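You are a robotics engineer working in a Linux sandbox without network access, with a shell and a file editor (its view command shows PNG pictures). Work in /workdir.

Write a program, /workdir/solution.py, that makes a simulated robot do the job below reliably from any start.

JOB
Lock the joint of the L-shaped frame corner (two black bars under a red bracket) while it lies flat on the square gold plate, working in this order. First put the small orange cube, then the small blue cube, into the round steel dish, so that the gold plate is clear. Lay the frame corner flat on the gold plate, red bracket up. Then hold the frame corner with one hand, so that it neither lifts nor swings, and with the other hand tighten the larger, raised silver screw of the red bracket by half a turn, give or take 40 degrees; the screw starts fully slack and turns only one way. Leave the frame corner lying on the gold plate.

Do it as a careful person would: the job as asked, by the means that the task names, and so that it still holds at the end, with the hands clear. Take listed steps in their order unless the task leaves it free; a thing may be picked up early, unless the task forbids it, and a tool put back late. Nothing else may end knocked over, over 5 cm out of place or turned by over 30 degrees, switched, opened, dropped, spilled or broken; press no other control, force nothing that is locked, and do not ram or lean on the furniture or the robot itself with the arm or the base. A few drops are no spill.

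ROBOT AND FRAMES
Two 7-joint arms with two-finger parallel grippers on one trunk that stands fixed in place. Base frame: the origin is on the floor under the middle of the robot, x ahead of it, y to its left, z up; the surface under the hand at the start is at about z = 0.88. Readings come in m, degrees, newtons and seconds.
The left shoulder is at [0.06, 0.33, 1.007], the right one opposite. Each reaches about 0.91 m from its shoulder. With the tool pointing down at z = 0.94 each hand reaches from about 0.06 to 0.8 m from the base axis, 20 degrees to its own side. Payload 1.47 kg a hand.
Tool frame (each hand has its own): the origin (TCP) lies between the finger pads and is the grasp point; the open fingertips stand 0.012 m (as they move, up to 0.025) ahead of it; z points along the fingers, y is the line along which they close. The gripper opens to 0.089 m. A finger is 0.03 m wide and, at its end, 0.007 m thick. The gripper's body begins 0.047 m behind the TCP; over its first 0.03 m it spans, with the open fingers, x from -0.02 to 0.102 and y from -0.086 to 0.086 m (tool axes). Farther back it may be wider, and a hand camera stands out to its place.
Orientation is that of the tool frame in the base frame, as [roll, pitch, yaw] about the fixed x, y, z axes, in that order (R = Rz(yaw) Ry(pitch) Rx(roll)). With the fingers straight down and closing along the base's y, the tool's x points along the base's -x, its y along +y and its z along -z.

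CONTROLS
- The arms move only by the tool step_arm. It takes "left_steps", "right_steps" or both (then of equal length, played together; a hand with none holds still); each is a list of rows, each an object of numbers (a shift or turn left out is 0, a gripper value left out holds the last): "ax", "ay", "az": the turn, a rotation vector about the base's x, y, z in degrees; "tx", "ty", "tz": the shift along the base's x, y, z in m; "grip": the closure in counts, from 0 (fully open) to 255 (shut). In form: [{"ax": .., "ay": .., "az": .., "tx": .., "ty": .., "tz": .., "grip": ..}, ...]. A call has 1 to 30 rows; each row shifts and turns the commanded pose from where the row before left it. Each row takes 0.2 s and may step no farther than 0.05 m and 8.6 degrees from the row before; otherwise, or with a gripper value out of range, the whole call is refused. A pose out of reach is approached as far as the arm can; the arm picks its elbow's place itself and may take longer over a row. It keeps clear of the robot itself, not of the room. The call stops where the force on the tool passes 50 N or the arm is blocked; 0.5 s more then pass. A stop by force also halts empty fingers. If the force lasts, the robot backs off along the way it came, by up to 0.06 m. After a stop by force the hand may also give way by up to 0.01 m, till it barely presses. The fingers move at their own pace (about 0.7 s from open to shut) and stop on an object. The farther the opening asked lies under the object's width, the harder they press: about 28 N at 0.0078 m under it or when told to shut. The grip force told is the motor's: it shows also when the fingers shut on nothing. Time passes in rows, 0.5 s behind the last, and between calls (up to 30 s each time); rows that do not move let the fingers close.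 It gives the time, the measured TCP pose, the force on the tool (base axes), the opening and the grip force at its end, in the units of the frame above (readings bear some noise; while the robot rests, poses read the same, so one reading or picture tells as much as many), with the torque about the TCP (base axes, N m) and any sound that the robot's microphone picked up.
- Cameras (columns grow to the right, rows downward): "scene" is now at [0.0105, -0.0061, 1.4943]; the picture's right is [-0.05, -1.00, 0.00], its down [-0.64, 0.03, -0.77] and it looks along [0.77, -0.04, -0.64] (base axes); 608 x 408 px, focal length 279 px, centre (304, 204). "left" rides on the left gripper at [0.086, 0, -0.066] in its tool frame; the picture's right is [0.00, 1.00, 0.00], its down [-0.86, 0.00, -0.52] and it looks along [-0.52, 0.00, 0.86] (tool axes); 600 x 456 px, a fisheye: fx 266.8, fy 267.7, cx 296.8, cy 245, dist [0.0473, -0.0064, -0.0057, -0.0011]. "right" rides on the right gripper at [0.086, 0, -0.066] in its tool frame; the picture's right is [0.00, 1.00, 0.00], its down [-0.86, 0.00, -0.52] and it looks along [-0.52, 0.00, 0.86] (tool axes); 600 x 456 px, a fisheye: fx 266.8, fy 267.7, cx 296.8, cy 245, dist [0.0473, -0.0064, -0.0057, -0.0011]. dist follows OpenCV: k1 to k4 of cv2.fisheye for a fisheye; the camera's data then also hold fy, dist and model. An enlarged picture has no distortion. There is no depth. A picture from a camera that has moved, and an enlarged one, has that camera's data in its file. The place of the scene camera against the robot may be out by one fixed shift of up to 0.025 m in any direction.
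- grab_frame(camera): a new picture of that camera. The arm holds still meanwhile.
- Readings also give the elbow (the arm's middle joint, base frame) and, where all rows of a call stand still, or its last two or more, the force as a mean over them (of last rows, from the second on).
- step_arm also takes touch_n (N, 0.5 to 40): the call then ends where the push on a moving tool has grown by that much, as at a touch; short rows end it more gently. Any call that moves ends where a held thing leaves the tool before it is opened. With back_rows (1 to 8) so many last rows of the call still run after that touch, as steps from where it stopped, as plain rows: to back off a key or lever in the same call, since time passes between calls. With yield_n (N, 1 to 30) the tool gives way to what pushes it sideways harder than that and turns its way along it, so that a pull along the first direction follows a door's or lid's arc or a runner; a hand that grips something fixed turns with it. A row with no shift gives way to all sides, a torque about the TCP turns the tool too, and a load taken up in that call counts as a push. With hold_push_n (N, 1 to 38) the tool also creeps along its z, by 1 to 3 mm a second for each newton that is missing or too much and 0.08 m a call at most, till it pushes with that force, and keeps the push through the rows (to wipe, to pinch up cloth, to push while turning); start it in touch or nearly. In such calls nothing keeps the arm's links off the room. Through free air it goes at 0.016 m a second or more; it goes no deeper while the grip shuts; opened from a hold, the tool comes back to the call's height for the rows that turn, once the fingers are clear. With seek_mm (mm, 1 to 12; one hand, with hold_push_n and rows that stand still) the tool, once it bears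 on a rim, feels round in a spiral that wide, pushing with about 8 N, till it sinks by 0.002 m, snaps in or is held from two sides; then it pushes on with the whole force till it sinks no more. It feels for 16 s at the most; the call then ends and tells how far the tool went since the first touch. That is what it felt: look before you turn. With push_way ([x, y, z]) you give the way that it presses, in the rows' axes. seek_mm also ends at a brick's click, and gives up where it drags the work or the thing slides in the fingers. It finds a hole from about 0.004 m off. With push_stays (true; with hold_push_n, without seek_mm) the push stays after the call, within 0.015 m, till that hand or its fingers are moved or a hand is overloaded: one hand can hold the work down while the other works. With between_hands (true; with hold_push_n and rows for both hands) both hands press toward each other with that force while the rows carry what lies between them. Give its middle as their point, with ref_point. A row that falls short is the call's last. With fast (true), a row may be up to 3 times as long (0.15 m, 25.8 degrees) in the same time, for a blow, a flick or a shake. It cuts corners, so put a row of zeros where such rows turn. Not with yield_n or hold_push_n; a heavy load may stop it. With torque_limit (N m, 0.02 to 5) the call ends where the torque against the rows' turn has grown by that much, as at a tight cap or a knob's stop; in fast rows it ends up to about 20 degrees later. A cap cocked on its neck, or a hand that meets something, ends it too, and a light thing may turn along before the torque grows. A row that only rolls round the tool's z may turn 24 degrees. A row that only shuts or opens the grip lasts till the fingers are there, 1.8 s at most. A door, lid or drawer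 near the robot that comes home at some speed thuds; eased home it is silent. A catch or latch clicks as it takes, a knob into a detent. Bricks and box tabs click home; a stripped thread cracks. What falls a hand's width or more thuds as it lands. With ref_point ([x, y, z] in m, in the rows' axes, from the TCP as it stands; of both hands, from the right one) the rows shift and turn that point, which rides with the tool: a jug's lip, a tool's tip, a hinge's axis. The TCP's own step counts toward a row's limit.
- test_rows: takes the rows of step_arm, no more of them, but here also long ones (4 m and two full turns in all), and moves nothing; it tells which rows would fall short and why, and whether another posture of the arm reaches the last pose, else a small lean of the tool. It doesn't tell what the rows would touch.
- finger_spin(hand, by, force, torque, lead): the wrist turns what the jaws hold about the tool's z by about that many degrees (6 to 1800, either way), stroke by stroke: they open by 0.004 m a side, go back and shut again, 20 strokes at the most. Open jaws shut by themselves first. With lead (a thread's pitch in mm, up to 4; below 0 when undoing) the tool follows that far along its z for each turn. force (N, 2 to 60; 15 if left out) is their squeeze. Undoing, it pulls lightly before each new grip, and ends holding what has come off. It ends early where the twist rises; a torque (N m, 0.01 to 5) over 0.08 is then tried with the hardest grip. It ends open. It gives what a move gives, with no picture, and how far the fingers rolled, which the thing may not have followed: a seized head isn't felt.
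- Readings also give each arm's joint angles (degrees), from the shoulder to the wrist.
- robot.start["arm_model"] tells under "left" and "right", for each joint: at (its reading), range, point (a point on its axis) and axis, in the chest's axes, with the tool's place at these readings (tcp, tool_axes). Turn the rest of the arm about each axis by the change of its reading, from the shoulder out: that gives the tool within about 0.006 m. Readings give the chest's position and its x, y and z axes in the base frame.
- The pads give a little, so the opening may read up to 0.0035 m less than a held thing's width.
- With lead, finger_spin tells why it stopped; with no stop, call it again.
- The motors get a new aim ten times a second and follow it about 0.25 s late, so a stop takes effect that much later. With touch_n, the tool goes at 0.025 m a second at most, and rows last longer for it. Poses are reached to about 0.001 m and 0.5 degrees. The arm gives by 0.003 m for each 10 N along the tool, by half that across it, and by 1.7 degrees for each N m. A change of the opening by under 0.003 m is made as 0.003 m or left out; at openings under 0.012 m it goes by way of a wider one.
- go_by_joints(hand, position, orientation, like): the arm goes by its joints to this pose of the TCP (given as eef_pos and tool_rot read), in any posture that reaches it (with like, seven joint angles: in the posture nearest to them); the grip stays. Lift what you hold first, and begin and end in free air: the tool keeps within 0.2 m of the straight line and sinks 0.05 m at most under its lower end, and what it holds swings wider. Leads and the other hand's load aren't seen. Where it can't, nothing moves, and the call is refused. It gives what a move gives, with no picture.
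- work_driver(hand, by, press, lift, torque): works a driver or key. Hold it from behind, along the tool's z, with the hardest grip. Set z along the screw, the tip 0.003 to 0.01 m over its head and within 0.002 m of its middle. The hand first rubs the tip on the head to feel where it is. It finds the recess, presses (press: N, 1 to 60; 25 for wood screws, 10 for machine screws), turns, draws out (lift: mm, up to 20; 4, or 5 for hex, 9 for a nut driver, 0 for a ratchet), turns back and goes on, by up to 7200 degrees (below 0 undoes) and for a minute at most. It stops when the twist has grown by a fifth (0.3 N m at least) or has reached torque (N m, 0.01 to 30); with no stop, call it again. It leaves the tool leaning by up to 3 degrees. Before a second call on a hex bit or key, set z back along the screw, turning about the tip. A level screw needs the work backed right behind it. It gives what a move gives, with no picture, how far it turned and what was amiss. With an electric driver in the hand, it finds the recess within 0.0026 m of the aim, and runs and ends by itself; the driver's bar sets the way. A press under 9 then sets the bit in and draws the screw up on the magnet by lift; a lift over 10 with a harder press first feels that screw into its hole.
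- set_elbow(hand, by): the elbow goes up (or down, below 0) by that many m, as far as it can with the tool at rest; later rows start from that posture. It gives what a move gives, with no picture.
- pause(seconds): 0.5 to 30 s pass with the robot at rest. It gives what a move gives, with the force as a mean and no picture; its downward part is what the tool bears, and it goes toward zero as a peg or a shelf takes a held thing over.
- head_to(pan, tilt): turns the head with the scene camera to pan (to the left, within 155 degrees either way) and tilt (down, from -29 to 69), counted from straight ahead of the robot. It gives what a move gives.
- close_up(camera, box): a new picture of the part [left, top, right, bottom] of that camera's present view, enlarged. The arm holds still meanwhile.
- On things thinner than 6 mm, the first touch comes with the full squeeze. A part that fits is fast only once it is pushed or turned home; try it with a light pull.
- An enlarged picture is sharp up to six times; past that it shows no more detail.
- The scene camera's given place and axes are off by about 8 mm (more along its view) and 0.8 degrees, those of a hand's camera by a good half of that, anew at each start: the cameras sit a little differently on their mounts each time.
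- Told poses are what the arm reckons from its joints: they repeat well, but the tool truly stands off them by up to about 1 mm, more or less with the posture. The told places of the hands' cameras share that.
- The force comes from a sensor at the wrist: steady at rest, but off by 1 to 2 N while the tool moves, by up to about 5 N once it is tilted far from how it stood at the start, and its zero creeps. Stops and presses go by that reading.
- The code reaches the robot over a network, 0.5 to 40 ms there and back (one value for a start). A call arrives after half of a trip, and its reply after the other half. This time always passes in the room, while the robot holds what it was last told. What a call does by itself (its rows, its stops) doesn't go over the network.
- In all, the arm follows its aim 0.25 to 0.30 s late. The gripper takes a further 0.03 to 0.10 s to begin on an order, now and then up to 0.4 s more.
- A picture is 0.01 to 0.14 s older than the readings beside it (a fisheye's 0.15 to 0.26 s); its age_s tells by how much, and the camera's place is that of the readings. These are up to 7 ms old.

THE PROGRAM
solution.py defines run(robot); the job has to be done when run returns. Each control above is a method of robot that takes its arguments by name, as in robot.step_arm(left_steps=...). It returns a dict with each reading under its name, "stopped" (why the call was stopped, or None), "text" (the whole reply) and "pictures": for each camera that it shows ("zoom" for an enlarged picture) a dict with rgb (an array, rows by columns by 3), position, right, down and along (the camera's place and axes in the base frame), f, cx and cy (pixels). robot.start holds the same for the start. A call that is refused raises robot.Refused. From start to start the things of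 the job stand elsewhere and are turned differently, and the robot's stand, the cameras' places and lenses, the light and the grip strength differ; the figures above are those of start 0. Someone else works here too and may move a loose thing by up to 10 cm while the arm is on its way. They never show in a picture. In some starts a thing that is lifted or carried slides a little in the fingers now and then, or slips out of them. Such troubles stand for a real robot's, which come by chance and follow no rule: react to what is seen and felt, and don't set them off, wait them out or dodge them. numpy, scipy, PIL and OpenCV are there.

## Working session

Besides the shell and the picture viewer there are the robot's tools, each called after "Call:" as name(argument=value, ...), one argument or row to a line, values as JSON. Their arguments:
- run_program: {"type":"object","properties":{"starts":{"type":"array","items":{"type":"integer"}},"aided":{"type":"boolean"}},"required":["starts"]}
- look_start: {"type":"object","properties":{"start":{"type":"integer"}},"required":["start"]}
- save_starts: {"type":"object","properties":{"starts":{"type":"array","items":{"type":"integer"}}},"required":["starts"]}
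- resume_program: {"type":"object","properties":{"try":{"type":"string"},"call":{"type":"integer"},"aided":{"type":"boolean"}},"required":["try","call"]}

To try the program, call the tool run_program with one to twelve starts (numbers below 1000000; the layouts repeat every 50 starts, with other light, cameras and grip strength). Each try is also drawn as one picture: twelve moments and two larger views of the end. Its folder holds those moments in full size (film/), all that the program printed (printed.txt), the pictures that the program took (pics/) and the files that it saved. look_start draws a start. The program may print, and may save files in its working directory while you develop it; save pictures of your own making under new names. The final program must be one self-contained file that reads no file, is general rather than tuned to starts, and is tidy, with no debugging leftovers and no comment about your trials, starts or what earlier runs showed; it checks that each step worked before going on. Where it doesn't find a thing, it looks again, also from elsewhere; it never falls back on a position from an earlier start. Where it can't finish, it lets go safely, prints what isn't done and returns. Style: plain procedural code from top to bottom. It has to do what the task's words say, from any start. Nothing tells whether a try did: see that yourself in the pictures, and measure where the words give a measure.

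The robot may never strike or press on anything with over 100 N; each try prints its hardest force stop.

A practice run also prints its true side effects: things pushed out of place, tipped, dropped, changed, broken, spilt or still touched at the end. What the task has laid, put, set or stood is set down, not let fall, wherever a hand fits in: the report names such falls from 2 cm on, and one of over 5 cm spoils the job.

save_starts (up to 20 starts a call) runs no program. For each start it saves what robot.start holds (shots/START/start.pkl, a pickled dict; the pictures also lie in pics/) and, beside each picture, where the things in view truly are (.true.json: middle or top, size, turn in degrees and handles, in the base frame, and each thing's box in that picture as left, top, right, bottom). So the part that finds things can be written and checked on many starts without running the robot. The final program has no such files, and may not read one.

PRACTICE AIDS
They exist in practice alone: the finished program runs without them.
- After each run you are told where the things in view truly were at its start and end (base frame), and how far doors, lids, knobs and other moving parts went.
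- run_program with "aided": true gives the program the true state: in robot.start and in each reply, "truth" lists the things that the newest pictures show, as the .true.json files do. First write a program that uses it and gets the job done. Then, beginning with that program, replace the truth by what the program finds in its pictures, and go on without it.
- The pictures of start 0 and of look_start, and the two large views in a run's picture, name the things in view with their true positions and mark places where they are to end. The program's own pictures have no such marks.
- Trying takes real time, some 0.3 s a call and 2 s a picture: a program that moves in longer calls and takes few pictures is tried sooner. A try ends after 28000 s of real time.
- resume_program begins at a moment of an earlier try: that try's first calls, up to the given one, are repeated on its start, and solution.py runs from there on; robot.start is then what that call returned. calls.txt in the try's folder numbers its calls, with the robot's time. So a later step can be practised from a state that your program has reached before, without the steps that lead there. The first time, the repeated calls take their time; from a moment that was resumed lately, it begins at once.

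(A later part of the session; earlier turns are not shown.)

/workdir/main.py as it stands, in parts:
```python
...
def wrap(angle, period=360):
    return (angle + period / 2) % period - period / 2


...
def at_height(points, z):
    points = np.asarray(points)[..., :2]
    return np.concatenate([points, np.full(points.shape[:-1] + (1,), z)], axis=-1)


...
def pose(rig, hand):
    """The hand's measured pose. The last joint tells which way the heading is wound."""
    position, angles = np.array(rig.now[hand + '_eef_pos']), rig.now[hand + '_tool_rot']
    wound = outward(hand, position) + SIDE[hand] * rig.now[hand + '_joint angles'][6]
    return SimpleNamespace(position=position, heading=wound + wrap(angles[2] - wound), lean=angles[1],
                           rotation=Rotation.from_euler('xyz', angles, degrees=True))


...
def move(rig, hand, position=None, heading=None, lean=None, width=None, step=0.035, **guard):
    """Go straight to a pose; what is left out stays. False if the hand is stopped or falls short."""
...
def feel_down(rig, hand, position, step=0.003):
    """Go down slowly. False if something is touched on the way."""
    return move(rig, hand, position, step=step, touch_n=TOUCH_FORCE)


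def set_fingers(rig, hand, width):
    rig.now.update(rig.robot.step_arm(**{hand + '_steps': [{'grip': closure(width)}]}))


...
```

```bash
cd /workdir && grep -E "screw|fingers.*0\.008|!!|take_hold|lower" runs/021_start4/printed.txt | cut -c1-200; echo; grep -E "!!|take_hold|lower|TILT" runs/021_start6/printed.txt | cut -c1-220; for s in 1 3 5 7; do echo $s; grep -E "!!|NONE|TILT" runs/021_start$s/printed.txt | cut -c1-220; done
```

```text
48 take_hold right ['orange cube'] -> True [0.4693, -0.0378, 0.9127] h 90 l -20 w 0.0199 21.5 F [-0.4, 0.1, 0.1] T [-0.01, -0.05, -0.02] elb 1.30
54 lower right [] -> 0.8938169595080387 [0.6439, -0.0221, 0.9254] h 28 l -20 w 0.0199 21.5 F [0.4, 0.0, 0.6] T [0.02, 0.01, 0.01] elb 1.25
74 take_hold right ['blue cube'] -> True [0.4205, 0.0301, 0.913] h 0 l -20 w 0.0199 22.5 F [0.4, 0.1, -0.4] T [-0.02, 0.03, 0.0] elb 1.30
80 lower right [] -> 0.8937075360200742 [0.6028, -0.0448, 0.9253] h 28 l -20 w 0.0199 22.1 F [0.3, 0.2, 0.5] T [-0.02, 0.03, 0.0] elb 1.27
102 take_hold right ['frame corner'] -> True [0.4459, -0.2612, 0.9132] h 21 l -15 w 0.0152 21.9 F [0.1, -0.3, -0.2] T [0.06, -0.12, 0.01] elb 1.30
109 lower right [] -> 0.8832592417113432 [0.4433, 0.0301, 0.9143] h 180 l -15 w 0.0148 21.9 F [0.3, 0.3, -0.4] T [0.02, -0.04, 0.01] elb 1.25
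124 take_hold left ['frame corner'] -> True [0.3903, 0.0297, 0.9127] h -180 l 35 w 0.0152 21.9 F [0.0, 0.3, -0.2] T [-0.05, 0.01, -0.03] elb 1.30
  131_zoom screw OK  m 0.94 q 1.70 d 0.18 [ 0.4704  0.0313 60.37  ] err [-1.6  1.3] true 0.0 turned 0.0
  134_zoom screw OK  m 0.71 q 1.67 d 0.20 [ 0.4704  0.0284 59.7281] err [-1.6 -1.6] true 0.0 turned 0.0
  137_zoom screw OK  m 0.99 q 1.68 d 0.18 [0.4699 0.0297 0.2857] err [-2.1 -0.3] true 0.0 turned 0.0
  142_zoom screw OK  m 1.08 q 1.76 d 0.20 [ 0.4718  0.0299 59.8111] err [-0.2 -0.1] true 0.0 turned 0.0
144 fingers [0.4721, 0.0297, 0.9266] 0.0084 21.9 F [-0.1, 0.1, 0.0] holder 0.0148 [0.4, 0.0, -0.2] [-0.05, 0.05, -0.05]
  148_zoom screw OK  m 1.03 q 1.85 d 0.19 [ 0.472   0.0299 48.5378] err [-0.  -0.1] true 11.7 turned 0.0
150 fingers [0.4723, 0.0296, 0.9264] 0.0084 22.6 F [0.5, -0.1, -0.2] holder 0.0148 [0.0, 0.5, -0.2] [-0.03, 0.01, 0.02]
  154_zoom screw OK  m 0.67 q 1.58 d 0.23 [ 0.4718  0.03   34.9427] err [-0.2  0. ] true 24.8 turned 11.3
156 fingers [0.4724, 0.0295, 0.9269] 0.0084 22.3 F [-0.2, -0.1, -0.1] holder 0.0148 [0.1, 0.3, -0.2] [-0.06, 0.01, -0.05]
  160_zoom screw OK  m 1.06 q 1.88 d 0.18 [ 0.4719  0.0299 27.9988] err [-0.1 -0.1] true 32.1 turned 24.9
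162 fingers [0.4722, 0.0296, 0.9266] 0.0084 21.7 F [0.5, 0.0, -0.3] holder 0.0148 [-0.4, 0.3, -0.2] [-0.03, -0.01, -0.01]
  166_zoom screw OK  m 0.64 q 1.71 d 0.23 [ 0.4717  0.03   15.2205] err [-0.3 -0. ] true 45.0 turned 31.8
168 fingers [0.4717, 0.0298, 0.9264] 0.0084 21.5 F [0.1, -0.6, 0.0] holder 0.0148 [-0.1, 0.6, 0.0] [-0.03, 0.03, 0.0]
  172_zoom screw OK  m 0.67 q 1.67 d 0.23 [0.4716 0.03   8.7757] err [-0.4 -0. ] true 51.7 turned 44.6
174 fingers [0.4719, 0.0299, 0.9267] 0.0084 21.9 F [0.3, 0.0, 0.1] holder 0.0148 [-0.1, 0.5, -0.2] [-0.02, 0.01, 0.01]
  178_zoom screw OK  m 0.95 q 1.79 d 0.19 [0.4717 0.0299 0.2636] err [-0.3 -0.1] true 59.9 turned 51.0
180 fingers [0.4719, 0.0299, 0.9267] 0.0084 22.0 F [0.4, 0.0, -0.1] holder 0.0148 [0.3, 0.4, -0.2] [-0.04, 0.03, -0.03]
  184_zoom screw OK  m 1.01 q 1.84 d 0.19 [ 0.4718  0.0301 52.3934] err [-0.2  0.1] true 67.8 turned 59.5
186 fingers [0.4725, 0.0295, 0.9267] 0.0084 22.1 F [0.0, 0.0, 0.1] holder 0.0148 [0.3, 0.3, -0.3] [-0.05, 0.01, -0.03]
  190_zoom screw OK  m 0.69 q 1.61 d 0.21 [  0.4717   0.0298 -16.1583] err [-0.3 -0.2] true 76.4 turned 67.4
192 fingers [0.4724, 0.0296, 0.927] 0.0084 21.8 F [1.5, 0.1, 0.3] holder 0.0148 [-1.0, 0.1, -0.5] [-0.05, -0.01, -0.06]
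  196_zoom screw OK  m 0.84 q 1.72 d 0.21 [ 0.4716  0.0298 33.6205] err [-0.4 -0.2] true 85.8 turned 76.0
198 fingers [0.4725, 0.0295, 0.9272] 0.0084 21.6 F [0.9, -0.5, 0.6] holder 0.0148 [0.0, 0.2, -0.3] [-0.01, 0.0, -0.03]
  202_zoom screw OK  m 0.98 q 1.85 d 0.18 [ 0.4716  0.03   27.2119] err [-0.4  0. ] true 92.6 turned 86.2
204 fingers [0.4724, 0.0296, 0.9265] 0.0084 22.3 F [0.4, 0.1, 0.3] holder 0.0148 [0.0, 0.2, -0.3] [-0.02, 0.02, -0.01]
  208_zoom screw OK  m 0.56 q 1.63 d 0.21 [ 0.4718  0.0299 18.4855] err [-0.2 -0.1] true 101.4 turned 92.6
210 fingers [0.4724, 0.0299, 0.9265] 0.0084 21.7 F [0.3, 0.2, -0.2] holder 0.0148 [0.0, 0.4, -0.3] [-0.02, 0.02, -0.03]
  214_zoom screw OK  m 0.53 q 1.62 d 0.25 [0.4718 0.0301 5.9733] err [-0.2  0.1] true 113.8 turned 101.3
216 fingers [0.4719, 0.0297, 0.9262] 0.0084 22.3 F [0.1, -0.5, -0.2] holder 0.0148 [0.2, 0.3, -0.5] [-0.01, 0.0, -0.02]
  220_zoom screw OK  m 1.01 q 1.84 d 0.20 [ 0.4719  0.0299 51.5358] err [-0.1  0.9] true 128.7 turned 113.8
222 fingers [0.4721, 0.0292, 0.9259] 0.0084 22.1 F [0.2, -0.7, 0.2] holder 0.0148 [0.0, 0.4, -0.4] [-0.02, 0.03, -0.03]
  226_zoom screw OK  m 0.65 q 1.60 d 0.21 [  0.4719   0.0295 -21.7479] err [-0.1 -0.5] true 141.8 turned 128.3
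228 fingers [0.4728, 0.0297, 0.9263] 0.0084 21.8 F [0.0, -0.5, 0.0] holder 0.0148 [0.2, 0.1, -0.4] [-0.02, 0.0, -0.02]
247 take_hold left ['frame corner'] -> True [0.3912, 0.0286, 0.9133] h -180 l 35 w 0.0152 21.7 F [0.5, 0.2, -0.1] T [-0.06, 0.06, -0.01] elb 1.30
  254_zoom screw OK  m 0.98 q 1.86 d 0.17 [ 0.4715  0.0288 25.0108] err [-0.5 -0.2] true 154.8 turned 141.6
  257_zoom screw OK  m 0.50 q 1.63 d 0.20 [ 0.4716  0.0288 25.8242] err [-0.4  0.8] true 154.8 turned 141.6
  260_zoom screw OK  m 0.86 q 1.78 d 0.20 [ 0.4715  0.0288 25.2305] err [-0.5  0.8] true 154.8 turned 141.6
  265_zoom screw OK  m 0.89 q 1.80 d 0.20 [ 0.4713  0.0288 24.9095] err [-0.7  0.8] true 154.8 turned 141.6
267 fingers [0.4715, 0.0283, 0.9267] 0.0084 22.0 F [0.1, -0.4, 0.0] holder 0.0152 [0.5, 0.6, -0.6] [-0.04, 0.05, -0.01]
  271_zoom screw OK  m 1.05 q 1.86 d 0.19 [ 0.4708  0.0289 15.446 ] err [-1.2  0.9] true 164.6 turned 155.1
273 fingers [0.4718, 0.0287, 0.9259] 0.0084 22.2 F [0.3, -0.9, 0.5] holder 0.0152 [0.7, 0.7, -0.4] [-0.04, 0.11, 0.0]
  277_zoom screw OK  m 1.07 q 1.86 d 0.19 [0.4709 0.0288 9.0783] err [-1.1  0.8] true 170.8 turned 164.5
279 fingers [0.4718, 0.0287, 0.9266] 0.0084 21.4 F [0.2, -0.5, 0.5] holder 0.0152 [0.4, 0.4, -0.4] [0.0, 0.08, 0.05]
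  283_zoom screw OK  m 1.13 q 1.86 d 0.18 [0.4708 0.0289 7.0242] err [-1.2  0.9] true 172.8 turned 170.9
Done: the screw is tightened by 173 degrees.
307 lower right [] -> 1.0255738589132228 [0.5842, -0.0543, 1.0536] h 28 l 0 w 0.0887 0.0 F [0.3, -0.1, 0.3] T [0.01, 0.05, 0.0] elb 1.23
308 lower left [] -> 1.1219738589132224 [0.2805, 0.4005, 1.15] h 0 l 0 w 0.0887 0.1 F [0.3, 0.5, 0.0] T [-0.07, 0.06, 0.01] elb 1.20

49 take_hold left ['orange cube'] -> True [0.4627, 0.0194, 0.9121] h -0 l -20 w 0.02 27.9 F [-0.4, 0.0, 0.1] T [-0.03, -0.05, 0.01] elb 1.30
55 lower left [] -> 0.8948889549346534 [0.6851, 0.1459, 0.9265] h -16 l -20 w 0.02 27.2 F [-0.1, -0.2, 0.7] T [0.02, 0.01, 0.02] elb 1.25
75 take_hold left ['blue cube'] -> True [0.4225, 0.0801, 0.9125] h -0 l -20 w 0.02 28.3 F [0.1, 0.1, 0.5] T [-0.03, 0.03, 0.01] elb 1.30
76 !! STOP stopped in row 3 (left hand): the held thing left the tool; the commanded pose is now the measured one
76 !! carry left ['blue cube'] -> False [0.4217, 0.0796, 0.9613] h -0 l -20 w 0.0 22.5 F [-0.1, 0.0, 0.7] T [-0.03, 0.02, 0.0] elb 1.30
76 lower left [] -> 0.9296889549346533 [0.4217, 0.0796, 0.9613] h -0 l -20 w 0.0 22.5 F [-0.1, 0.0, 0.7] T [-0.03, 0.02, 0.0] elb 1.30
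  084_left blue cube OK  m 0.76 c 0.83 [0.4078 0.1001] 52.2 err [0.8 0.1] yaw -0.8 TILT 90
  087_left blue cube OK  m 0.73 c 0.96 [0.4083 0.1   ] 53.8 err [1.3 0. ] yaw 0.8 TILT 90
90 take_hold left ['blue cube'] -> True [0.401, 0.1053, 0.9131] h -36 l -20 w 0.02 27.5 F [-0.1, 0.3, 0.4] T [-0.04, 0.01, -0.01] elb 1.30
96 lower left [] -> 0.8939982011528008 [0.6376, 0.1607, 0.9256] h -16 l -20 w 0.02 28.0 F [0.2, 0.5, 0.9] T [-0.08, 0.08, -0.03] elb 1.28
  104_left blue cube OK  m 0.81 c 0.95 [0.646  0.1582] 74.8 err [ 1.  -0.8] yaw 0.8 TILT 90
116 take_hold left ['frame corner'] -> True [0.3522, 0.0592, 0.9096] h -82 l -15 w 0.0151 28.2 F [-0.3, 0.5, 1.0] T [0.09, 0.01, 0.0] elb 1.30
123 lower left [] -> 0.8799143172215497 [0.4324, 0.0801, 0.9109] h -1 l -15 w 0.0148 27.6 F [-0.1, 0.6, 0.8] T [-0.1, -0.04, 0.01] elb 1.30
137 take_hold left ['frame corner'] -> True [0.3943, 0.0815, 0.9125] h -181 l 35 w 0.0148 28.3 F [0.3, 0.7, 0.7] T [-0.07, 0.08, 0.0] elb 1.30
  208_left blue cube OK  m 0.81 c 0.95 [0.6462 0.1585] 73.0 err [ 1.2 -0.5] yaw -1.0 TILT 90
208 lower right [] -> 1.1217738589132225 [0.2811, -0.4006, 1.1498] h 0 l -0 w 0.0887 0.1 F [0.0, -0.4, -0.1] T [0.03, 0.0, -0.01] elb 1.25
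208 lower left [] -> 1.0257 [0.6168, 0.1671, 1.0537] h -16 l 0 w 0.0887 0.0 F [0.9, 0.3, 0.3] T [-0.03, 0.12, 0.0] elb 1.26
1
104 !! STOP stopped in row 4 (right hand): the held thing left the tool; the commanded pose is now the measured one
104 !! carry right ['frame corner'] -> False [0.3608, -0.1104, 0.9294] h 25 l -15 w 0.0 20.4 F [0.2, -0.3, 0.0] T [0.05, 0.01, 0.01] elb 1.28
3
5
  052_right blue cube NONE m 0.11 c 0.11 [0.4668 0.066 ] -4.5 err [ 36.8 -14. ] yaw -4.5
76 !! STOP stopped in row 6 (right hand): the held thing left the tool; the commanded pose is now the measured one
76 !! carry right ['blue cube'] -> False [0.5076, 0.01, 0.9601] h 63 l -20 w 0.0 20.5 F [-0.1, 0.0, -0.2] T [0.02, -0.02, 0.0] elb 1.29
7
  053_left blue cube NONE m 0.00 c 0.00 [ 0.3579 -0.0607] 0.0 err [-122.1 -140.7] yaw 0.0
```

```bash
cd /workdir && cat > exp3.py <<'EOF'

def run(robot):
    rig = SimpleNamespace(robot=robot, now=dict(robot.start), at={}, mount={}, turned=0)
    rig.now.update(robot.pause(seconds=0.5))
    def ang():
        r=robot.grab_frame(camera='right')
        return [t['now'] for t in r['truth'] if t['name']=='frame corner screw'][0]
    def p(t):
        n=rig.now; print(' ',t,n['right_eef_pos'],n['right_tool_rot'],'w',n['right_gripper_width'],n['right_grasp_force'],'T',n['right_torque'][2],'F',n['right_wrist_force'], n['stopped'])
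    def st(n=1,**kw):
        rig.now.update(robot.step_arm(right_steps=[{k:v/n for k,v in kw.items()}]*n))
    p('start')
    st(tz=0.0015); p('up')
    set_fingers(rig,'right',0); p('grip')
    for k in range(8):
        st(tz=-0.0012); p('down %d'%k)
    rig.now.update(robot.pause(seconds=2)); p('pause')
    for k in range(6):
        st(tz=0.0012); p('up %d'%k)
    set_fingers(rig,'right',0.018); p('open')
    set_fingers(rig,'right',0); p('grip')
    for k in range(10):
        st(tx=0.0012); p('x %d'%k); print('      L',rig.now['left_eef_pos'],rig.now['left_wrist_force'])
    rig.now.update(robot.pause(seconds=2)); p('pause')
    print(ang())
EOF
cat main.py exp3.py > solution.py
```

```text
(no output)
```

Call:
resume_program(
  try="021_start4",
  call=142,
  aided=true,
)

```text
start 4: the program ran to its end; ended at 275 s after 32 calls; force stops 0; side effects: frame corner is still touched; corner screw is still touched; picture: runs/022_start4/film.png
truly, at the start (base frame, m): orange test cube middle [0.47, -0.03, 0.891], turned -90.0 degrees; steel parts dish middle [0.631, -0.03, 0.901], turned 136.0 degrees; blue test cube middle [0.43, 0.03, 0.891], turned -90.0 degrees; frame corner middle [0.428, -0.234, 0.889], turned 21.0 degrees; gold build plate top [0.45, 0.0, 0.881], turned -90.0 degrees; frame corner screw middle [0.418, -0.271, 0.902], turned to -0.0 degrees (shut 0.0, open 1440.0); gold build plate middle [0.45, 0.0, 0.881], turned -90.0 degrees; spares case latch middle [0.606, -0.33, 0.965], slid to 0.0 (shut 0.0, open 0.026); spares case lid middle [0.666, -0.373, 0.977], turned to -0.0 degrees (shut 0.0, open 96.0)
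truly, at the end (base frame, m): orange test cube middle [0.651, -0.018, 0.904], turned -152.0 degrees; steel parts dish middle [0.631, -0.03, 0.901], turned 136.0 degrees; blue test cube middle [0.611, -0.04, 0.904], turned -62.0 degrees; frame corner middle [0.456, 0.0, 0.891], turned -179.0 degrees; gold build plate top [0.451, 0.001, 0.881], turned -90.0 degrees; frame corner screw middle [0.478, 0.032, 0.904], turned to 0.0 degrees (shut 0.0, open 1440.0); gold build plate middle [0.451, 0.001, 0.881], turned -90.0 degrees; white test cube middle [0.788, -0.06, 0.89], turned -65.0 degrees; spares case latch middle [0.606, -0.33, 0.965], slid to 0.0 (shut 0.0, open 0.026); filament dryer cord middle [0.859, 0.091, 0.891]; glass wash jar middle [0.59, 0.42, 0.925], turned -90.0 degrees; filament dryer dial middle [0.804, 0.28, 0.923], turned to 0.0 degrees (shut 0.0, open 180.0); filament dryer plug middle [0.912, 0.12, 0.925], turned 0.0 degrees; spares case middle [0.664, -0.371, 0.924], turned -125.0 degrees; battery charger middle [0.914, -0.06, 0.901], turned -90.0 degrees; spares case lid middle [0.666, -0.373, 0.977], turned to -0.0 degrees (shut 0.0, open 96.0)
truly, parts that move: frame corner screw turns from 0 (shut) to 1440 (open) degrees: -0 at the start, -0 to 0.1 on the way, 0 at the end; spares case latch slides from 0 (shut) to 26 (open) mm: 0 at the start, 0 to 0 on the way, 0 at the end; spares case lid turns from 0 (shut) to 96 (open) degrees: -0 at the start, -0 to -0 on the way, -0 at the end; filament dryer dial turns from 0 (shut) to 180 (open) degrees: 0 at the start, 0 to 0 on the way, 0 at the end; printer door turns from 0 (shut) to 100 (open) degrees: 57.1 at the start, 57.1 to 57.1 on the way, 57.1 at the end
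5, 0.9264] [179.7, -0.3, 0.4] w 0.0084 21.8 T 0.0 F [-3.0, -4.0, 14.2] None
  pause [0.4729, 0.0307, 0.9264] [179.7, -0.4, 0.3] w 0.0084 21.7 T 0.01 F [-1.8, -3.5, 14.1] None
  up 0 [0.4728, 0.0308, 0.9264] [179.8, -0.4, 0.3] w 0.0084 22.2 T 0.01 F [-1.2, -3.0, 12.5] None
  up 1 [0.4728, 0.0308, 0.9264] [179.8, -0.4, 0.3] w 0.0084 21.7 T 0.01 F [-1.0, -2.0, 10.4] None
  up 2 [0.4728, 0.0307, 0.9264] [179.8, -0.3, 0.3] w 0.0084 21.6 T 0.01 F [-0.3, -1.7, 8.6] None
  up 3 [0.4728, 0.0307, 0.9265] [179.7, -0.2, 0.4] w 0.0084 21.9 T -0.01 F [-1.4, -1.5, 7.4] None
  up 4 [0.4727, 0.0305, 0.9265] [179.7, -0.1, 0.4] w 0.0084 21.9 T -0.01 F [-0.4, -0.7, 3.8] None
  up 5 [0.4725, 0.03, 0.9265] [179.7, -0.1, 0.3] w 0.0084 22.2 T -0.02 F [-0.5, 0.0, 2.2] None
  open [0.4724, 0.0303, 0.9256] [179.7, -0.1, 0.3] w 0.0177 0.0 T 0.01 F [-0.4, 0.4, 0.2] None
  grip [0.4725, 0.0302, 0.9257] [179.7, -0.1, 0.3] w 0.0084 22.2 T 0.01 F [0.0, -0.2, 0.2] None
  x 0 [0.4732, 0.0302, 0.9256] [179.7, 0.0, 0.3] w 0.0084 21.8 T 0.03 F [-1.7, -0.3, 0.3] None
      L [0.3907, 0.0297, 0.912] [1.3, 0.6, -0.2]
  x 1 [0.4735, 0.0302, 0.9256] [179.7, 0.0, 0.3] w 0.0084 22.0 T 0.02 F [-3.0, -0.3, 0.7] None
      L [0.3911, 0.0297, 0.9119] [2.8, 0.9, -0.3]
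  x 2 [0.4741, 0.0304, 0.9258] [179.7, 0.1, 0.4] w 0.0084 21.9 T -0.02 F [-4.0, 0.3, 1.0] None
      L [0.3916, 0.0298, 0.9119] [3.7, 0.0, -0.3]
  x 3 [0.4747, 0.0307, 0.9257] [179.6, 0.2, 0.4] w 0.0084 21.3 T 0.0 F [-5.3, -0.4, 1.5] None
      L [0.3921, 0.0302, 0.9118] [4.9, 0.9, -0.2]
  x 4 [0.4752, 0.0308, 0.9255] [179.6, 0.4, 0.5] w 0.0084 22.0 T 0.0 F [-6.6, -0.2, 2.0] None
      L [0.3926, 0.0303, 0.9119] [6.0, 0.6, -0.4]
  x 5 [0.4756, 0.0309, 0.9255] [179.6, 0.4, 0.5] w 0.0084 22.3 T -0.01 F [-7.1, -0.1, 2.1] None
      L [0.3929, 0.0303, 0.912] [6.9, 0.3, -0.2]
  x 6 [0.4764, 0.0311, 0.9257] [179.6, 0.5, 0.6] w 0.0084 22.2 T 0.0 F [-8.5, -0.6, 2.5] None
      L [0.3938, 0.0304, 0.9122] [8.1, 0.7, -0.4]
  x 7 [0.4769, 0.0314, 0.9257] [179.6, 0.5, 0.6] w 0.0084 21.3 T -0.02 F [-9.4, -0.7, 2.1] None
      L [0.3942, 0.0306, 0.9122] [8.7, 0.7, -0.2]
  x 8 [0.4775, 0.0314, 0.9257] [179.7, 0.6, 0.7] w 0.0084 21.7 T 0.0 F [-10.2, -0.2, 2.5] None
      L [0.3945, 0.0305, 0.9125] [9.7, 0.7, -0.7]
  x 9 [0.4782, 0.0315, 0.9259] [179.6, 0.7, 0.7] w 0.0084 22.0 T 0.0 F [-11.9, -0.6, 2.8] None
      L [0.3952, 0.0306, 0.9131] [11.0, 0.8, -0.3]
  pause [0.4784, 0.0316, 0.926] [179.7, 0.7, 0.7] w 0.0084 21.6 T -0.01 F [-11.4, -0.3, 2.5] None
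0.0
```

```bash
cd /workdir && head -14 runs/022_start4/printed.txt; cat > exp3.py <<'EOF'

def run(robot):
    rig = SimpleNamespace(robot=robot, now=dict(robot.start), at={}, mount={}, turned=0)
    rig.now.update(robot.pause(seconds=0.5))
    def ang():
        r=robot.grab_frame(camera='right')
        return [t['now'] for t in r['truth'] if t['name']=='frame corner screw'][0]
    def p(t):
        n=rig.now; print(' ',t,n['right_eef_pos'],n['right_tool_rot'],'w',n['right_gripper_width'],n['right_grasp_force'],'T',n['right_torque'][2],'F',n['right_wrist_force'], n['stopped'])
    def st(n=1,**kw):
        rig.now.update(robot.step_arm(right_steps=[{k:v/n for k,v in kw.items()}]*n))
    st(tz=0.002); p('up')
    set_fingers(rig,'right',0); p('grip')
    for k in range(11):
        st(tz=-0.002); p('down %d'%k)
    rig.now.update(robot.pause(seconds=2)); p('pause')
    st(4,tz=0.02); p('up')
    set_fingers(rig,'right',0.018); p('open')
    print(ang())
EOF
cat main.py exp3.py > solution.py
```

```text
  start [0.472, 0.0294, 0.9264] [-179.9, 0.0, 0.3] w 0.0184 0.0 T 0.0 F [-0.4, -0.2, 0.0] None
  up [0.4718, 0.0296, 0.9274] [-179.9, 0.0, 0.3] w 0.0184 0.1 T 0.0 F [0.0, -0.2, 0.0] None
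  grip [0.4719, 0.0299, 0.9277] [179.6, 0.0, 0.3] w 0.0084 22.5 T 0.01 F [0.0, -0.4, -0.1] None
  down 0 [0.4719, 0.03, 0.9277] [179.6, 0.0, 0.3] w 0.0084 21.7 T 0.0 F [-0.2, -0.9, 2.2] None
  down 1 [0.4719, 0.0301, 0.9276] [179.6, -0.1, 0.3] w 0.0084 22.0 T 0.01 F [-0.7, -1.2, 3.9] None
  down 2 [0.4719, 0.0301, 0.9276] [179.6, -0.1, 0.3] w 0.0084 22.0 T 0.02 F [-1.3, -2.4, 6.1] None
  down 3 [0.472, 0.0304, 0.9279] [179.6, -0.1, 0.3] w 0.0084 21.7 T 0.01 F [-2.1, -3.6, 9.9] None
  down 4 [0.472, 0.0305, 0.9279] [179.6, -0.2, 0.3] w 0.0084 21.6 T 0.01 F [-2.6, -4.3, 11.6] None
  down 5 [0.4722, 0.0307, 0.9276] [179.6, -0.2, 0.3] w 0.0084 21.7 T 0.0 F [-3.0, -4.9, 13.0] None
  down 6 [0.4726, 0.0304, 0.9267] [179.7, -0.3, 0.4] w 0.0084 21.7 T 0.0 F [-2.7, -3.6, 13.0] None
  down 7 [0.4727, 0.0305, 0.9264] [179.7, -0.3, 0.4] w 0.0084 21.8 T 0.0 F [-3.0, -4.0, 14.2] None
  pause [0.4729, 0.0307, 0.9264] [179.7, -0.4, 0.3] w 0.0084 21.7 T 0.01 F [-1.8, -3.5, 14.1] None
  up 0 [0.4728, 0.0308, 0.9264] [179.8, -0.4, 0.3] w 0.0084 22.2 T 0.01 F [-1.2, -3.0, 12.5] None
  up 1 [0.4728, 0.0308, 0.9264] [179.8, -0.4, 0.3] w 0.0084 21.7 T 0.01 F [-1.0, -2.0, 10.4] None
```

Call:
resume_program(
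  try="021_start4",
  call=142,
  aided=true,
)

```text
start 4: the program ran to its end; ended at 263 s after 18 calls; force stops 0; side effects: frame corner is still touched; picture: runs/023_start4/film.png
truly, at the start (base frame, m): orange test cube middle [0.47, -0.03, 0.891], turned -90.0 degrees; steel parts dish middle [0.631, -0.03, 0.901], turned 136.0 degrees; blue test cube middle [0.43, 0.03, 0.891], turned -90.0 degrees; frame corner middle [0.428, -0.234, 0.889], turned 21.0 degrees; gold build plate top [0.45, 0.0, 0.881], turned -90.0 degrees; frame corner screw middle [0.418, -0.271, 0.902], turned to -0.0 degrees (shut 0.0, open 1440.0); gold build plate middle [0.45, 0.0, 0.881], turned -90.0 degrees; spares case latch middle [0.606, -0.33, 0.965], slid to 0.0 (shut 0.0, open 0.026); spares case lid middle [0.666, -0.373, 0.977], turned to -0.0 degrees (shut 0.0, open 96.0)
truly, at the end (base frame, m): steel parts dish middle [0.631, -0.03, 0.901], turned 136.0 degrees; blue test cube middle [0.611, -0.04, 0.904], turned -62.0 degrees; frame corner middle [0.451, -0.001, 0.891], turned -180.0 degrees; gold build plate top [0.452, 0.002, 0.881], turned -90.0 degrees; frame corner screw middle [0.472, 0.03, 0.903], turned to 0.0 degrees (shut 0.0, open 1440.0); gold build plate middle [0.452, 0.002, 0.881], turned -90.0 degrees; spares case latch middle [0.606, -0.33, 0.965], slid to 0.0 (shut 0.0, open 0.026); filament dryer cord middle [0.859, 0.091, 0.891]; glass wash jar middle [0.59, 0.42, 0.925], turned -90.0 degrees; filament dryer dial middle [0.804, 0.28, 0.923], turned to 0.0 degrees (shut 0.0, open 180.0); spares case middle [0.664, -0.371, 0.924], turned -125.0 degrees; filament dryer plug middle [0.912, 0.12, 0.925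], turned 0.0 degrees; spares case lid middle [0.666, -0.373, 0.977], turned to -0.0 degrees (shut 0.0, open 96.0)
truly, parts that move: frame corner screw turns from 0 (shut) to 1440 (open) degrees: -0 at the start, -0 to -0 on the way, 0 at the end; spares case latch slides from 0 (shut) to 26 (open) mm: 0 at the start, 0 to 0 on the way, 0 at the end; spares case lid turns from 0 (shut) to 96 (open) degrees: -0 at the start, -0 to -0 on the way, -0 at the end; filament dryer dial turns from 0 (shut) to 180 (open) degrees: 0 at the start, 0 to 0 on the way, 0 at the end
  up [0.4721, 0.0294, 0.9286] [-179.9, 0.0, 0.3] w 0.0184 0.1 T 0.0 F [0.0, -0.1, -0.2] None
  grip [0.4721, 0.0296, 0.9288] [179.6, 0.0, 0.3] w 0.0084 22.3 T -0.01 F [-0.1, 0.0, 0.1] None
  down 0 [0.4721, 0.0297, 0.9288] [179.6, -0.1, 0.3] w 0.0084 22.1 T -0.01 F [-1.0, -1.0, 3.8] None
  down 1 [0.4722, 0.0298, 0.9287] [179.6, -0.1, 0.3] w 0.0084 22.0 T 0.01 F [-1.7, -2.2, 7.5] None
  down 2 [0.4722, 0.0303, 0.9288] [179.6, -0.2, 0.3] w 0.0084 21.6 T 0.01 F [-3.0, -3.9, 11.1] None
  down 3 [0.4725, 0.0305, 0.9281] [179.6, -0.3, 0.3] w 0.0084 21.8 T 0.0 F [-3.3, -4.9, 12.9] None
  down 4 [0.4729, 0.0307, 0.9262] [179.7, -0.3, 0.3] w 0.0084 21.7 T 0.0 F [-3.3, -3.6, 13.2] None
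  down 5 [0.4729, 0.0308, 0.926] [179.7, -0.4, 0.3] w 0.0084 22.0 T 0.0 F [-3.3, -4.5, 16.9] None
  down 6 [0.4732, 0.0309, 0.9256] [179.7, -0.5, 0.3] w 0.0084 21.6 T 0.0 F [-4.1, -5.9, 20.3] None
  down 7 [0.4733, 0.0312, 0.9255] [179.7, -0.5, 0.3] w 0.0084 22.2 T 0.01 F [-4.8, -6.8, 22.8] None
  down 8 [0.4734, 0.0314, 0.9254] [179.7, -0.6, 0.3] w 0.0084 21.4 T 0.01 F [-5.8, -8.0, 26.5] None
  down 9 [0.4736, 0.0316, 0.9255] [179.8, -0.6, 0.4] w 0.0084 21.7 T 0.0 F [-6.4, -7.4, 29.4] None
  down 10 [0.4737, 0.0319, 0.9254] [179.8, -0.7, 0.4] w 0.0084 22.3 T 0.01 F [-7.4, -9.0, 32.9] None
  pause [0.4742, 0.0326, 0.9252] [179.8, -0.6, 0.4] w 0.0084 21.2 T 0.02 F [-5.8, -7.1, 32.1] None
  up [0.4722, 0.0291, 0.9254] [179.7, -0.1, 0.1] w 0.0084 21.6 T -0.06 F [1.3, 0.1, 0.2] None
  open [0.4724, 0.0304, 0.9268] [179.7, -0.2, 0.1] w 0.0181 0.1 T -0.01 F [0.0, -0.2, -0.3] None
0.0
```

```bash
cd /workdir && cat > exp3.py <<'EOF'

def run(robot):
    rig = SimpleNamespace(robot=robot, now=dict(robot.start), at={}, mount={}, turned=0)
    rig.now.update(robot.pause(seconds=0.5))
    def p(t):
        n=rig.now; print(' ',t,n['right_eef_pos'],n['right_tool_rot'],'w',n['right_gripper_width'],n['right_grasp_force'],'F',n['right_wrist_force'], n['stopped'])
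    def st(n=1,**kw):
        rig.now.update(robot.step_arm(right_steps=[{k:v/n for k,v in kw.items()}]*n))
    c=pose(rig,'right').position
    st(2,tz=0.02)
    pt=c[:2]+(0.0305,-0.0075-0.053)
    move(rig,'right',at_height(pt,c[2]+0.02),90,width=0.03)
    feel_down(rig,'right',at_height(pt,0.881+0.015+0.0255-0.003)); p('down')
    set_fingers(rig,'right',0); p('grip')
    for k in range(14):
        st(tz=-0.003); p('down %d'%k)
        if rig.now['stopped'] or rig.now['right_wrist_force'][2]>42: break
    st(4,tz=0.02); p('up')
    set_fingers(rig,'right',0.03); p('open')
EOF
cat main.py exp3.py > solution.py
```

```text
(no output)
```

Call:
resume_program(
  try="021_start4",
  call=142,
  aided=true,
)

```text
start 4: the program ran to its end; ended at 269 s after 20 calls; force stops 0; side effects: frame corner is still touched; picture: runs/024_start4/film.png
truly, at the start (base frame, m): orange test cube middle [0.47, -0.03, 0.891], turned -90.0 degrees; steel parts dish middle [0.631, -0.03, 0.901], turned 136.0 degrees; blue test cube middle [0.43, 0.03, 0.891], turned -90.0 degrees; frame corner middle [0.428, -0.234, 0.889], turned 21.0 degrees; gold build plate top [0.45, 0.0, 0.881], turned -90.0 degrees; frame corner screw middle [0.418, -0.271, 0.902], turned to -0.0 degrees (shut 0.0, open 1440.0); gold build plate middle [0.45, 0.0, 0.881], turned -90.0 degrees; spares case latch middle [0.606, -0.33, 0.965], slid to 0.0 (shut 0.0, open 0.026); spares case lid middle [0.666, -0.373, 0.977], turned to -0.0 degrees (shut 0.0, open 96.0)
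truly, at the end (base frame, m): orange test cube middle [0.651, -0.018, 0.904], turned -152.0 degrees; steel parts dish middle [0.631, -0.03, 0.901], turned 136.0 degrees; blue test cube middle [0.611, -0.04, 0.904], turned -62.0 degrees; frame corner middle [0.45, -0.002, 0.891], turned -180.0 degrees; gold build plate top [0.45, 0.0, 0.881], turned -90.0 degrees; frame corner screw middle [0.472, 0.03, 0.903], turned to 0.0 degrees (shut 0.0, open 1440.0); gold build plate middle [0.45, 0.0, 0.881], turned -90.0 degrees; spares case latch middle [0.606, -0.33, 0.965], slid to 0.0 (shut 0.0, open 0.026); filament dryer cord middle [0.859, 0.091, 0.891]; spares case middle [0.664, -0.371, 0.924], turned -125.0 degrees; spares case lid middle [0.666, -0.373, 0.977], turned to -0.0 degrees (shut 0.0, open 96.0); power bank middle [0.832, -0.252, 0.904], turned -90.0 degrees; braided cable middle [0.834, -0.267, 0.931]; filament dryer dial middle [0.804, 0.28, 0.923], turned to 0.0 degrees (shut 0.0, open 180.0); filament dryer plug middle [0.912, 0.12, 0.925], turned 0.0 degrees; glass wash jar middle [0.59, 0.42, 0.925], turned -90.0 degrees
truly, parts that move: frame corner screw turns from 0 (shut) to 1440 (open) degrees: -0 at the start, -0 to -0 on the way, 0 at the end; spares case latch slides from 0 (shut) to 26 (open) mm: 0 at the start, 0 to 0 on the way, 0 at the end; spares case lid turns from 0 (shut) to 96 (open) degrees: -0 at the start, -0 to -0 on the way, -0 at the end; filament dryer dial turns from 0 (shut) to 180 (open) degrees: 0 at the start, 0 to 0 on the way, 0 at the end
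  down [0.5016, -0.0312, 0.9183] [-179.5, -0.3, 89.8] w 0.0304 0.2 F [0.1, -0.2, -0.3] None
  grip [0.5027, -0.0313, 0.9184] [-179.6, -0.3, 89.8] w 0.0152 22.0 F [1.1, -0.7, 0.2] None
  down 0 [0.5026, -0.0313, 0.9184] [-179.6, -0.3, 89.8] w 0.0152 21.3 F [1.5, -1.1, 5.2] None
  down 1 [0.5027, -0.0312, 0.9183] [-179.7, -0.3, 89.9] w 0.0152 22.3 F [-0.2, -3.2, 10.6] None
  down 2 [0.5027, -0.0309, 0.9182] [-179.8, -0.3, 89.9] w 0.0152 21.9 F [-1.5, -5.4, 16.2] None
  down 3 [0.5031, -0.0306, 0.917] [-179.9, -0.3, 90.0] w 0.0152 21.9 F [-2.4, -6.2, 19.2] None
  down 4 [0.5032, -0.0294, 0.9152] [-180.0, -0.5, 90.1] w 0.0152 21.5 F [-2.0, -5.6, 20.7] None
  down 5 [0.5035, -0.0289, 0.9122] [179.9, -0.6, 90.2] w 0.0152 21.3 F [-2.3, -4.1, 20.1] None
  down 6 [0.5035, -0.0285, 0.9101] [179.9, -0.7, 90.2] w 0.0152 21.8 F [-2.4, -2.9, 20.9] None
  down 7 [0.5035, -0.0278, 0.9065] [179.9, -0.7, 90.3] w 0.0152 21.9 F [-1.5, -2.4, 20.1] None
  down 8 [0.5035, -0.0277, 0.9061] [179.8, -0.6, 90.2] w 0.0152 22.0 F [-1.0, -3.8, 24.8] None
  down 9 [0.5035, -0.0278, 0.906] [179.8, -0.6, 90.3] w 0.0152 21.6 F [-1.9, -4.1, 30.1] None
  down 10 [0.5036, -0.0276, 0.9059] [179.8, -0.6, 90.3] w 0.0152 21.8 F [-2.6, -5.4, 33.7] None
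  down 11 [0.5037, -0.0274, 0.9058] [179.8, -0.5, 90.3] w 0.0152 22.2 F [-4.1, -7.2, 39.5] None
  down 12 [0.504, -0.0269, 0.9058] [179.8, -0.5, 90.4] w 0.0152 22.1 F [-5.4, -9.6, 44.8] None
  up [0.5037, -0.0278, 0.9062] [179.9, -0.4, 90.2] w 0.0152 22.6 F [1.3, 0.9, 10.9] None
  open [0.5034, -0.0282, 0.9065] [179.9, -0.3, 90.2] w 0.0304 0.1 F [-0.4, -0.1, -0.3] None
```

```bash
cd /workdir && cat > exp3.py <<'EOF'

def run(robot):
    rig = SimpleNamespace(robot=robot, now=dict(robot.start), at={}, mount={}, turned=0)
    rig.now.update(robot.pause(seconds=0.5))
    def ang():
        r=robot.grab_frame(camera='right')
        return [t['now'] for t in r['truth'] if t['name']=='frame corner screw'][0]
    def p(t):
        n=rig.now; print(' ',t,n['right_eef_pos'],'w',n['right_gripper_width'],n['right_grasp_force'],'T',n['right_torque'][2],'F',n['right_wrist_force'], n['stopped'])
    def roll(by, n, dz=0, **kw):
        rig.now.update(robot.step_arm(right_steps=[{'az':by/n,'tz':dz/n}]*n, **kw))
    a=ang()
    for dz in (0,):
      for want,n,sw in ((0,2,47.5),(0,4,47.5),(0,7,47.5),(0,15,47.5),(0,30,47.5),(0,30,15),(15,2,47.5),(25,3,71),(55,2,47.5),(55,1,23.5),(55,7,47.5),(55,30,47.5),(38,30,15),(18,30,15)):
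        h=24+wrap(want-a-24,60)
        roll(h-pose(rig,'right').heading,5,dz); dz=0
        set_fingers(rig,'right',0); phi=(pose(rig,'right').heading+a)%60
        roll(-sw,n)
        b=ang(); p('%d rows %.0f deg, phi %.0f: %.1f -> %.1f'%(n,sw,phi,b-a,b)); a=b
        set_fingers(rig,'right',0.018)
EOF
cat main.py exp3.py > solution.py
```

```text
(no output)
```

Call:
resume_program(
  try="021_start4",
  call=142,
  aided=true,
)

```text
start 4: the program ran to its end; ended at 345 s after 72 calls; force stops 0; side effects: frame corner is still touched; picture: runs/025_start4/film.png
truly, at the start (base frame, m): orange test cube middle [0.47, -0.03, 0.891], turned -90.0 degrees; steel parts dish middle [0.631, -0.03, 0.901], turned 136.0 degrees; blue test cube middle [0.43, 0.03, 0.891], turned -90.0 degrees; frame corner middle [0.428, -0.234, 0.889], turned 21.0 degrees; gold build plate top [0.45, 0.0, 0.881], turned -90.0 degrees; frame corner screw middle [0.418, -0.271, 0.902], turned to -0.0 degrees (shut 0.0, open 1440.0); gold build plate middle [0.45, 0.0, 0.881], turned -90.0 degrees; spares case latch middle [0.606, -0.33, 0.965], slid to 0.0 (shut 0.0, open 0.026); spares case lid middle [0.666, -0.373, 0.977], turned to -0.0 degrees (shut 0.0, open 96.0)
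truly, at the end (base frame, m): steel parts dish middle [0.631, -0.03, 0.901], turned 136.0 degrees; blue test cube middle [0.611, -0.04, 0.904], turned -62.0 degrees; frame corner middle [0.45, -0.002, 0.891], turned 180.0 degrees; gold build plate top [0.45, 0.0, 0.881], turned -90.0 degrees; frame corner screw middle [0.472, 0.029, 0.903], turned to 82.5 degrees (shut 0.0, open 1440.0); gold build plate middle [0.45, 0.0, 0.881], turned -90.0 degrees; spares case latch middle [0.606, -0.33, 0.965], slid to 0.0 (shut 0.0, open 0.026); filament dryer cord middle [0.859, 0.091, 0.891]; glass wash jar middle [0.59, 0.42, 0.925], turned -90.0 degrees; filament dryer dial middle [0.804, 0.28, 0.923], turned to 0.0 degrees (shut 0.0, open 180.0); spares case middle [0.664, -0.371, 0.924], turned -125.0 degrees; filament dryer plug middle [0.912, 0.12, 0.925], turned 0.0 degrees; spares case lid middle [0.666, -0.373, 0.977], turned to -0.0 degrees (shut 0.0, open 96.0)
truly, parts that move: frame corner screw turns from 0 (shut) to 1440 (open) degrees: -0 at the start, -0 to 82.5 on the way, 82.5 at the end; spares case latch slides from 0 (shut) to 26 (open) mm: 0 at the start, 0 to 0 on the way, 0 at the end; spares case lid turns from 0 (shut) to 96 (open) degrees: -0 at the start, -0 to -0 on the way, -0 at the end; filament dryer dial turns from 0 (shut) to 180 (open) degrees: 0 at the start, 0 to 0 on the way, 0 at the end
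  2 rows 48 deg, phi 60: 12.0 -> 12.0 [0.4721, 0.0298, 0.9267] w 0.0084 21.8 T 0.01 F [-0.2, 0.5, -0.2] None
  4 rows 48 deg, phi 0: 1.2 -> 13.2 [0.4725, 0.0298, 0.9269] w 0.0084 21.7 T 0.01 F [0.2, -0.3, -0.3] None
  7 rows 48 deg, phi 0: 2.3 -> 15.5 [0.4727, 0.0297, 0.9267] w 0.0084 21.9 T 0.01 F [0.7, -0.6, 0.2] None
  15 rows 48 deg, phi 0: 1.2 -> 16.7 [0.4725, 0.0295, 0.9266] w 0.0084 22.1 T 0.03 F [0.2, -0.2, 0.2] None
  30 rows 48 deg, phi 0: 0.3 -> 17.0 [0.4726, 0.0296, 0.9265] w 0.0084 22.2 T 0.03 F [0.1, -0.3, 0.2] None
  30 rows 15 deg, phi 60: 0.3 -> 17.3 [0.4726, 0.0294, 0.9268] w 0.0084 21.8 T -0.01 F [0.6, 0.1, 0.0] None
  2 rows 48 deg, phi 15: 7.5 -> 24.8 [0.4723, 0.0296, 0.9268] w 0.0084 21.7 T 0.03 F [-0.6, -0.1, 0.1] None
  3 rows 71 deg, phi 25: 8.1 -> 32.9 [0.4721, 0.0302, 0.9268] w 0.0084 22.0 T 0.02 F [0.4, 0.7, 0.4] None
  2 rows 48 deg, phi 55: 24.8 -> 57.7 [0.4719, 0.0297, 0.927] w 0.0084 21.8 T 0.0 F [-0.1, 0.0, 0.6] None
  1 rows 24 deg, phi 55: 14.2 -> 71.9 [0.4725, 0.0297, 0.9266] w 0.0084 22.8 T 0.06 F [0.2, -0.3, 0.3] None
  7 rows 48 deg, phi 55: 9.0 -> 80.9 [0.4725, 0.0297, 0.9269] w 0.0084 21.7 T -0.02 F [-0.2, 0.7, 0.0] None
  30 rows 48 deg, phi 55: 1.1 -> 82.0 [0.4727, 0.0294, 0.927] w 0.0084 21.6 T 0.02 F [0.1, -0.3, 0.1] None
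  30 rows 15 deg, phi 38: 0.3 -> 82.3 [0.4723, 0.0295, 0.9268] w 0.0084 21.7 T 0.03 F [0.1, -0.2, 0.2] None
  30 rows 15 deg, phi 18: 0.2 -> 82.5 [0.4721, 0.0297, 0.9269] w 0.0084 21.9 T 0.05 F [-0.2, -0.6, 0.0] None
```

```bash
cd /workdir && cat > exp3.py <<'EOF'

def run(robot):
    rig = SimpleNamespace(robot=robot, now=dict(robot.start), at={}, mount={}, turned=0)
    rig.now.update(robot.pause(seconds=0.5))
    def ang():
        r=robot.grab_frame(camera='right')
        return [t['now'] for t in r['truth'] if t['name']=='frame corner screw'][0]
    def p(t):
        n=rig.now; print(t,n['right_eef_pos'][2],n['right_gripper_width'])
    def roll(by, n, dz=0, **kw):
        rig.now.update(robot.step_arm(right_steps=[{'az':by/n,'tz':dz/n}]*n, **kw))
    a=ang()
    for dz in (0,):
      for want in list(range(58,-1,-2))+list(range(57,44,-2)):
        n,sw=2,47.5
        h=24+wrap(want-a-24,60)
        roll(h-pose(rig,'right').heading,5,dz); dz=0
        set_fingers(rig,'right',0); phi=(pose(rig,'right').heading+a)%60
        roll(-sw,n)
        b=ang(); p('phi %.0f h %.0f: %.1f'%(phi,h,b-a)); a=b
        set_fingers(rig,'right',0.018)
EOF
cat main.py exp3.py > solution.py
```

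```text
(no output)
```

Call:
resume_program(
  try="021_start4",
  call=142,
  aided=true,
)

```text
start 4: the program ran to its end; ended at 416 s after 187 calls; force stops 0; side effects: frame corner is still touched; picture: runs/026_start4/film.png
truly, at the start (base frame, m): orange test cube middle [0.47, -0.03, 0.891], turned -90.0 degrees; steel parts dish middle [0.631, -0.03, 0.901], turned 136.0 degrees; blue test cube middle [0.43, 0.03, 0.891], turned -90.0 degrees; frame corner middle [0.428, -0.234, 0.889], turned 21.0 degrees; gold build plate top [0.45, 0.0, 0.881], turned -90.0 degrees; frame corner screw middle [0.418, -0.271, 0.902], turned to -0.0 degrees (shut 0.0, open 1440.0); gold build plate middle [0.45, 0.0, 0.881], turned -90.0 degrees; spares case latch middle [0.606, -0.33, 0.965], slid to 0.0 (shut 0.0, open 0.026); spares case lid middle [0.666, -0.373, 0.977], turned to -0.0 degrees (shut 0.0, open 96.0)
truly, at the end (base frame, m): steel parts dish middle [0.631, -0.03, 0.901], turned 136.0 degrees; blue test cube middle [0.611, -0.04, 0.904], turned -62.0 degrees; frame corner middle [0.45, -0.002, 0.891], turned 180.0 degrees; gold build plate top [0.451, 0.0, 0.881], turned -90.0 degrees; frame corner screw middle [0.472, 0.029, 0.903], turned to 280.9 degrees (shut 0.0, open 1440.0); gold build plate middle [0.451, 0.0, 0.881], turned -90.0 degrees; spares case latch middle [0.606, -0.33, 0.965], slid to 0.0 (shut 0.0, open 0.026); filament dryer cord middle [0.859, 0.091, 0.891]; glass wash jar middle [0.59, 0.42, 0.925], turned -90.0 degrees; filament dryer dial middle [0.804, 0.28, 0.923], turned to 0.0 degrees (shut 0.0, open 180.0); spares case middle [0.664, -0.371, 0.924], turned -125.0 degrees; filament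 dryer plug middle [0.912, 0.12, 0.925], turned 0.0 degrees; spares case lid middle [0.666, -0.373, 0.977], turned to -0.0 degrees (shut 0.0, open 96.0)
truly, parts that move: frame corner screw turns from 0 (shut) to 1440 (open) degrees: -0 at the start, -0 to 280.9 on the way, 280.9 at the end; spares case latch slides from 0 (shut) to 26 (open) mm: 0 at the start, 0 to 0 on the way, 0 at the end; spares case lid turns from 0 (shut) to 96 (open) degrees: -0 at the start, -0 to -0 on the way, -0 at the end; filament dryer dial turns from 0 (shut) to 180 (open) degrees: 0 at the start, 0 to 0 on the way, 0 at the end
phi 58 h -2: 16.6 0.9267 0.0084
phi 56 h 39: 18.6 0.9267 0.0084
phi 54 h 19: 19.0 0.9267 0.0084
phi 52 h -2: 7.3 0.9268 0.0084
phi 50 h 48: 7.5 0.9265 0.0084
phi 48 h 39: 8.8 0.9264 0.0084
phi 46 h 28: 6.9 0.9265 0.0084
phi 44 h 19: 4.0 0.9265 0.0084
phi 42 h 13: 2.8 0.9267 0.0084
phi 40 h 8: 4.3 0.9264 0.0084
phi 38 h 2: 2.0 0.9267 0.0084
phi 36 h -2: 1.0 0.9268 0.0084
phi 34 h -5: 1.7 0.9269 0.0084
phi 32 h 52: 2.1 0.9269 0.0084
phi 30 h 47: 2.8 0.927 0.0084
phi 28 h 43: 2.2 0.9269 0.0084
phi 26 h 38: 3.0 0.9269 0.0084
phi 24 h 33: 3.0 0.9269 0.0084
phi 22 h 28: 3.5 0.9264 0.0084
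phi 20 h 23: 3.3 0.9265 0.0084
phi 18 h 18: 4.9 0.9268 0.0084
phi 16 h 11: 5.3 0.9269 0.0084
phi 14 h 3: 8.2 0.9265 0.0084
phi 12 h 53: 7.2 0.9269 0.0084
phi 10 h 44: 10.0 0.9268 0.0084
phi 8 h 32: 14.3 0.9267 0.0084
phi 6 h 16: 8.6 0.9266 0.0084
phi 4 h 5: 10.9 0.9266 0.0084
phi 2 h 52: 7.7 0.9267 0.0084
phi 60 h 42: 9.2 0.9268 0.0084
phi 57 h 30: 9.8 0.9268 0.0084
phi 55 h 18: 20.9 0.9269 0.0084
phi 53 h -4: 12.7 0.9271 0.0084
phi 51 h 41: 8.6 0.9267 0.0084
phi 49 h 30: 10.0 0.9264 0.0084
phi 47 h 18: 5.2 0.9264 0.0084
phi 45 h 11: 7.0 0.9263 0.0084
```

```bash
cd /workdir && cat > exp3.py <<'EOF'

def run(robot):
    rig = SimpleNamespace(robot=robot, now=dict(robot.start), at={}, mount={}, turned=0)
    rig.now.update(robot.pause(seconds=0.5))
    def ang():
        r=robot.grab_frame(camera='right')
        return [t['now'] for t in r['truth'] if t['name']=='frame corner screw'][0]
    def st(rows,**kw): rig.now.update(robot.step_arm(right_steps=rows, **kw))
    def roll(by, n, **kw): st([{'az':by/n}]*n, **kw)
    def shut(): set_fingers(rig,'right',0)
    def A(): shut(); roll(-47.5,2)
    def B(): shut(); roll(-51.4,2,fast=True)
    def G():
        shut(); r=list(rig.now['right_tool_rot']); r[2]-=47.5
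        t=rig.now['time_s']; rig.now.update(robot.go_by_joints(hand='right',position=rig.now['right_eef_pos'],orientation=r,like=rig.now['right_joint angles'])); print('dt',rig.now['time_s']-t)
    def H():
        t=rig.now['time_s']; rig.now.update(robot.finger_spin(hand='right',by=45,force=60)); print('dt',rig.now['time_s']-t, rig.now['right_tool_rot'])
    def I(): st([{'grip':255},{'az':-23.7},{'az':-23.7}])
    def I2(): st([{'grip':255,'az':-0.1},{'az':-23.7},{'az':-23.7}])
    def I3(): st([{'grip':255,'az':-0.1},{'az':-0.1},{'az':-23.7},{'az':-23.7}])
    def W(): shut(); rig.now.update(robot.pause(seconds=3)); roll(-47.5,2)
    def R(): shut(); roll(4,1); roll(-47.5,2)
    def S(): shut(); roll(-71,3)
    a=ang()
    for f in (A,B,I,I2,I3,W,R,G,H):
      out=[]
      for k in range(3):
        h=24+wrap(55-a-24,60)
        roll(h-pose(rig,'right').heading,5)
        try: f()
        except robot.Refused as e: print(e)
        b=ang(); out.append('%.1f (z %.4f)'%(b-a,rig.now['right_eef_pos'][2])); a=b
        set_fingers(rig,'right',0.018)
      print(f.__name__,out)
EOF
cat main.py exp3.py > solution.py
```

```text
(no output)
```

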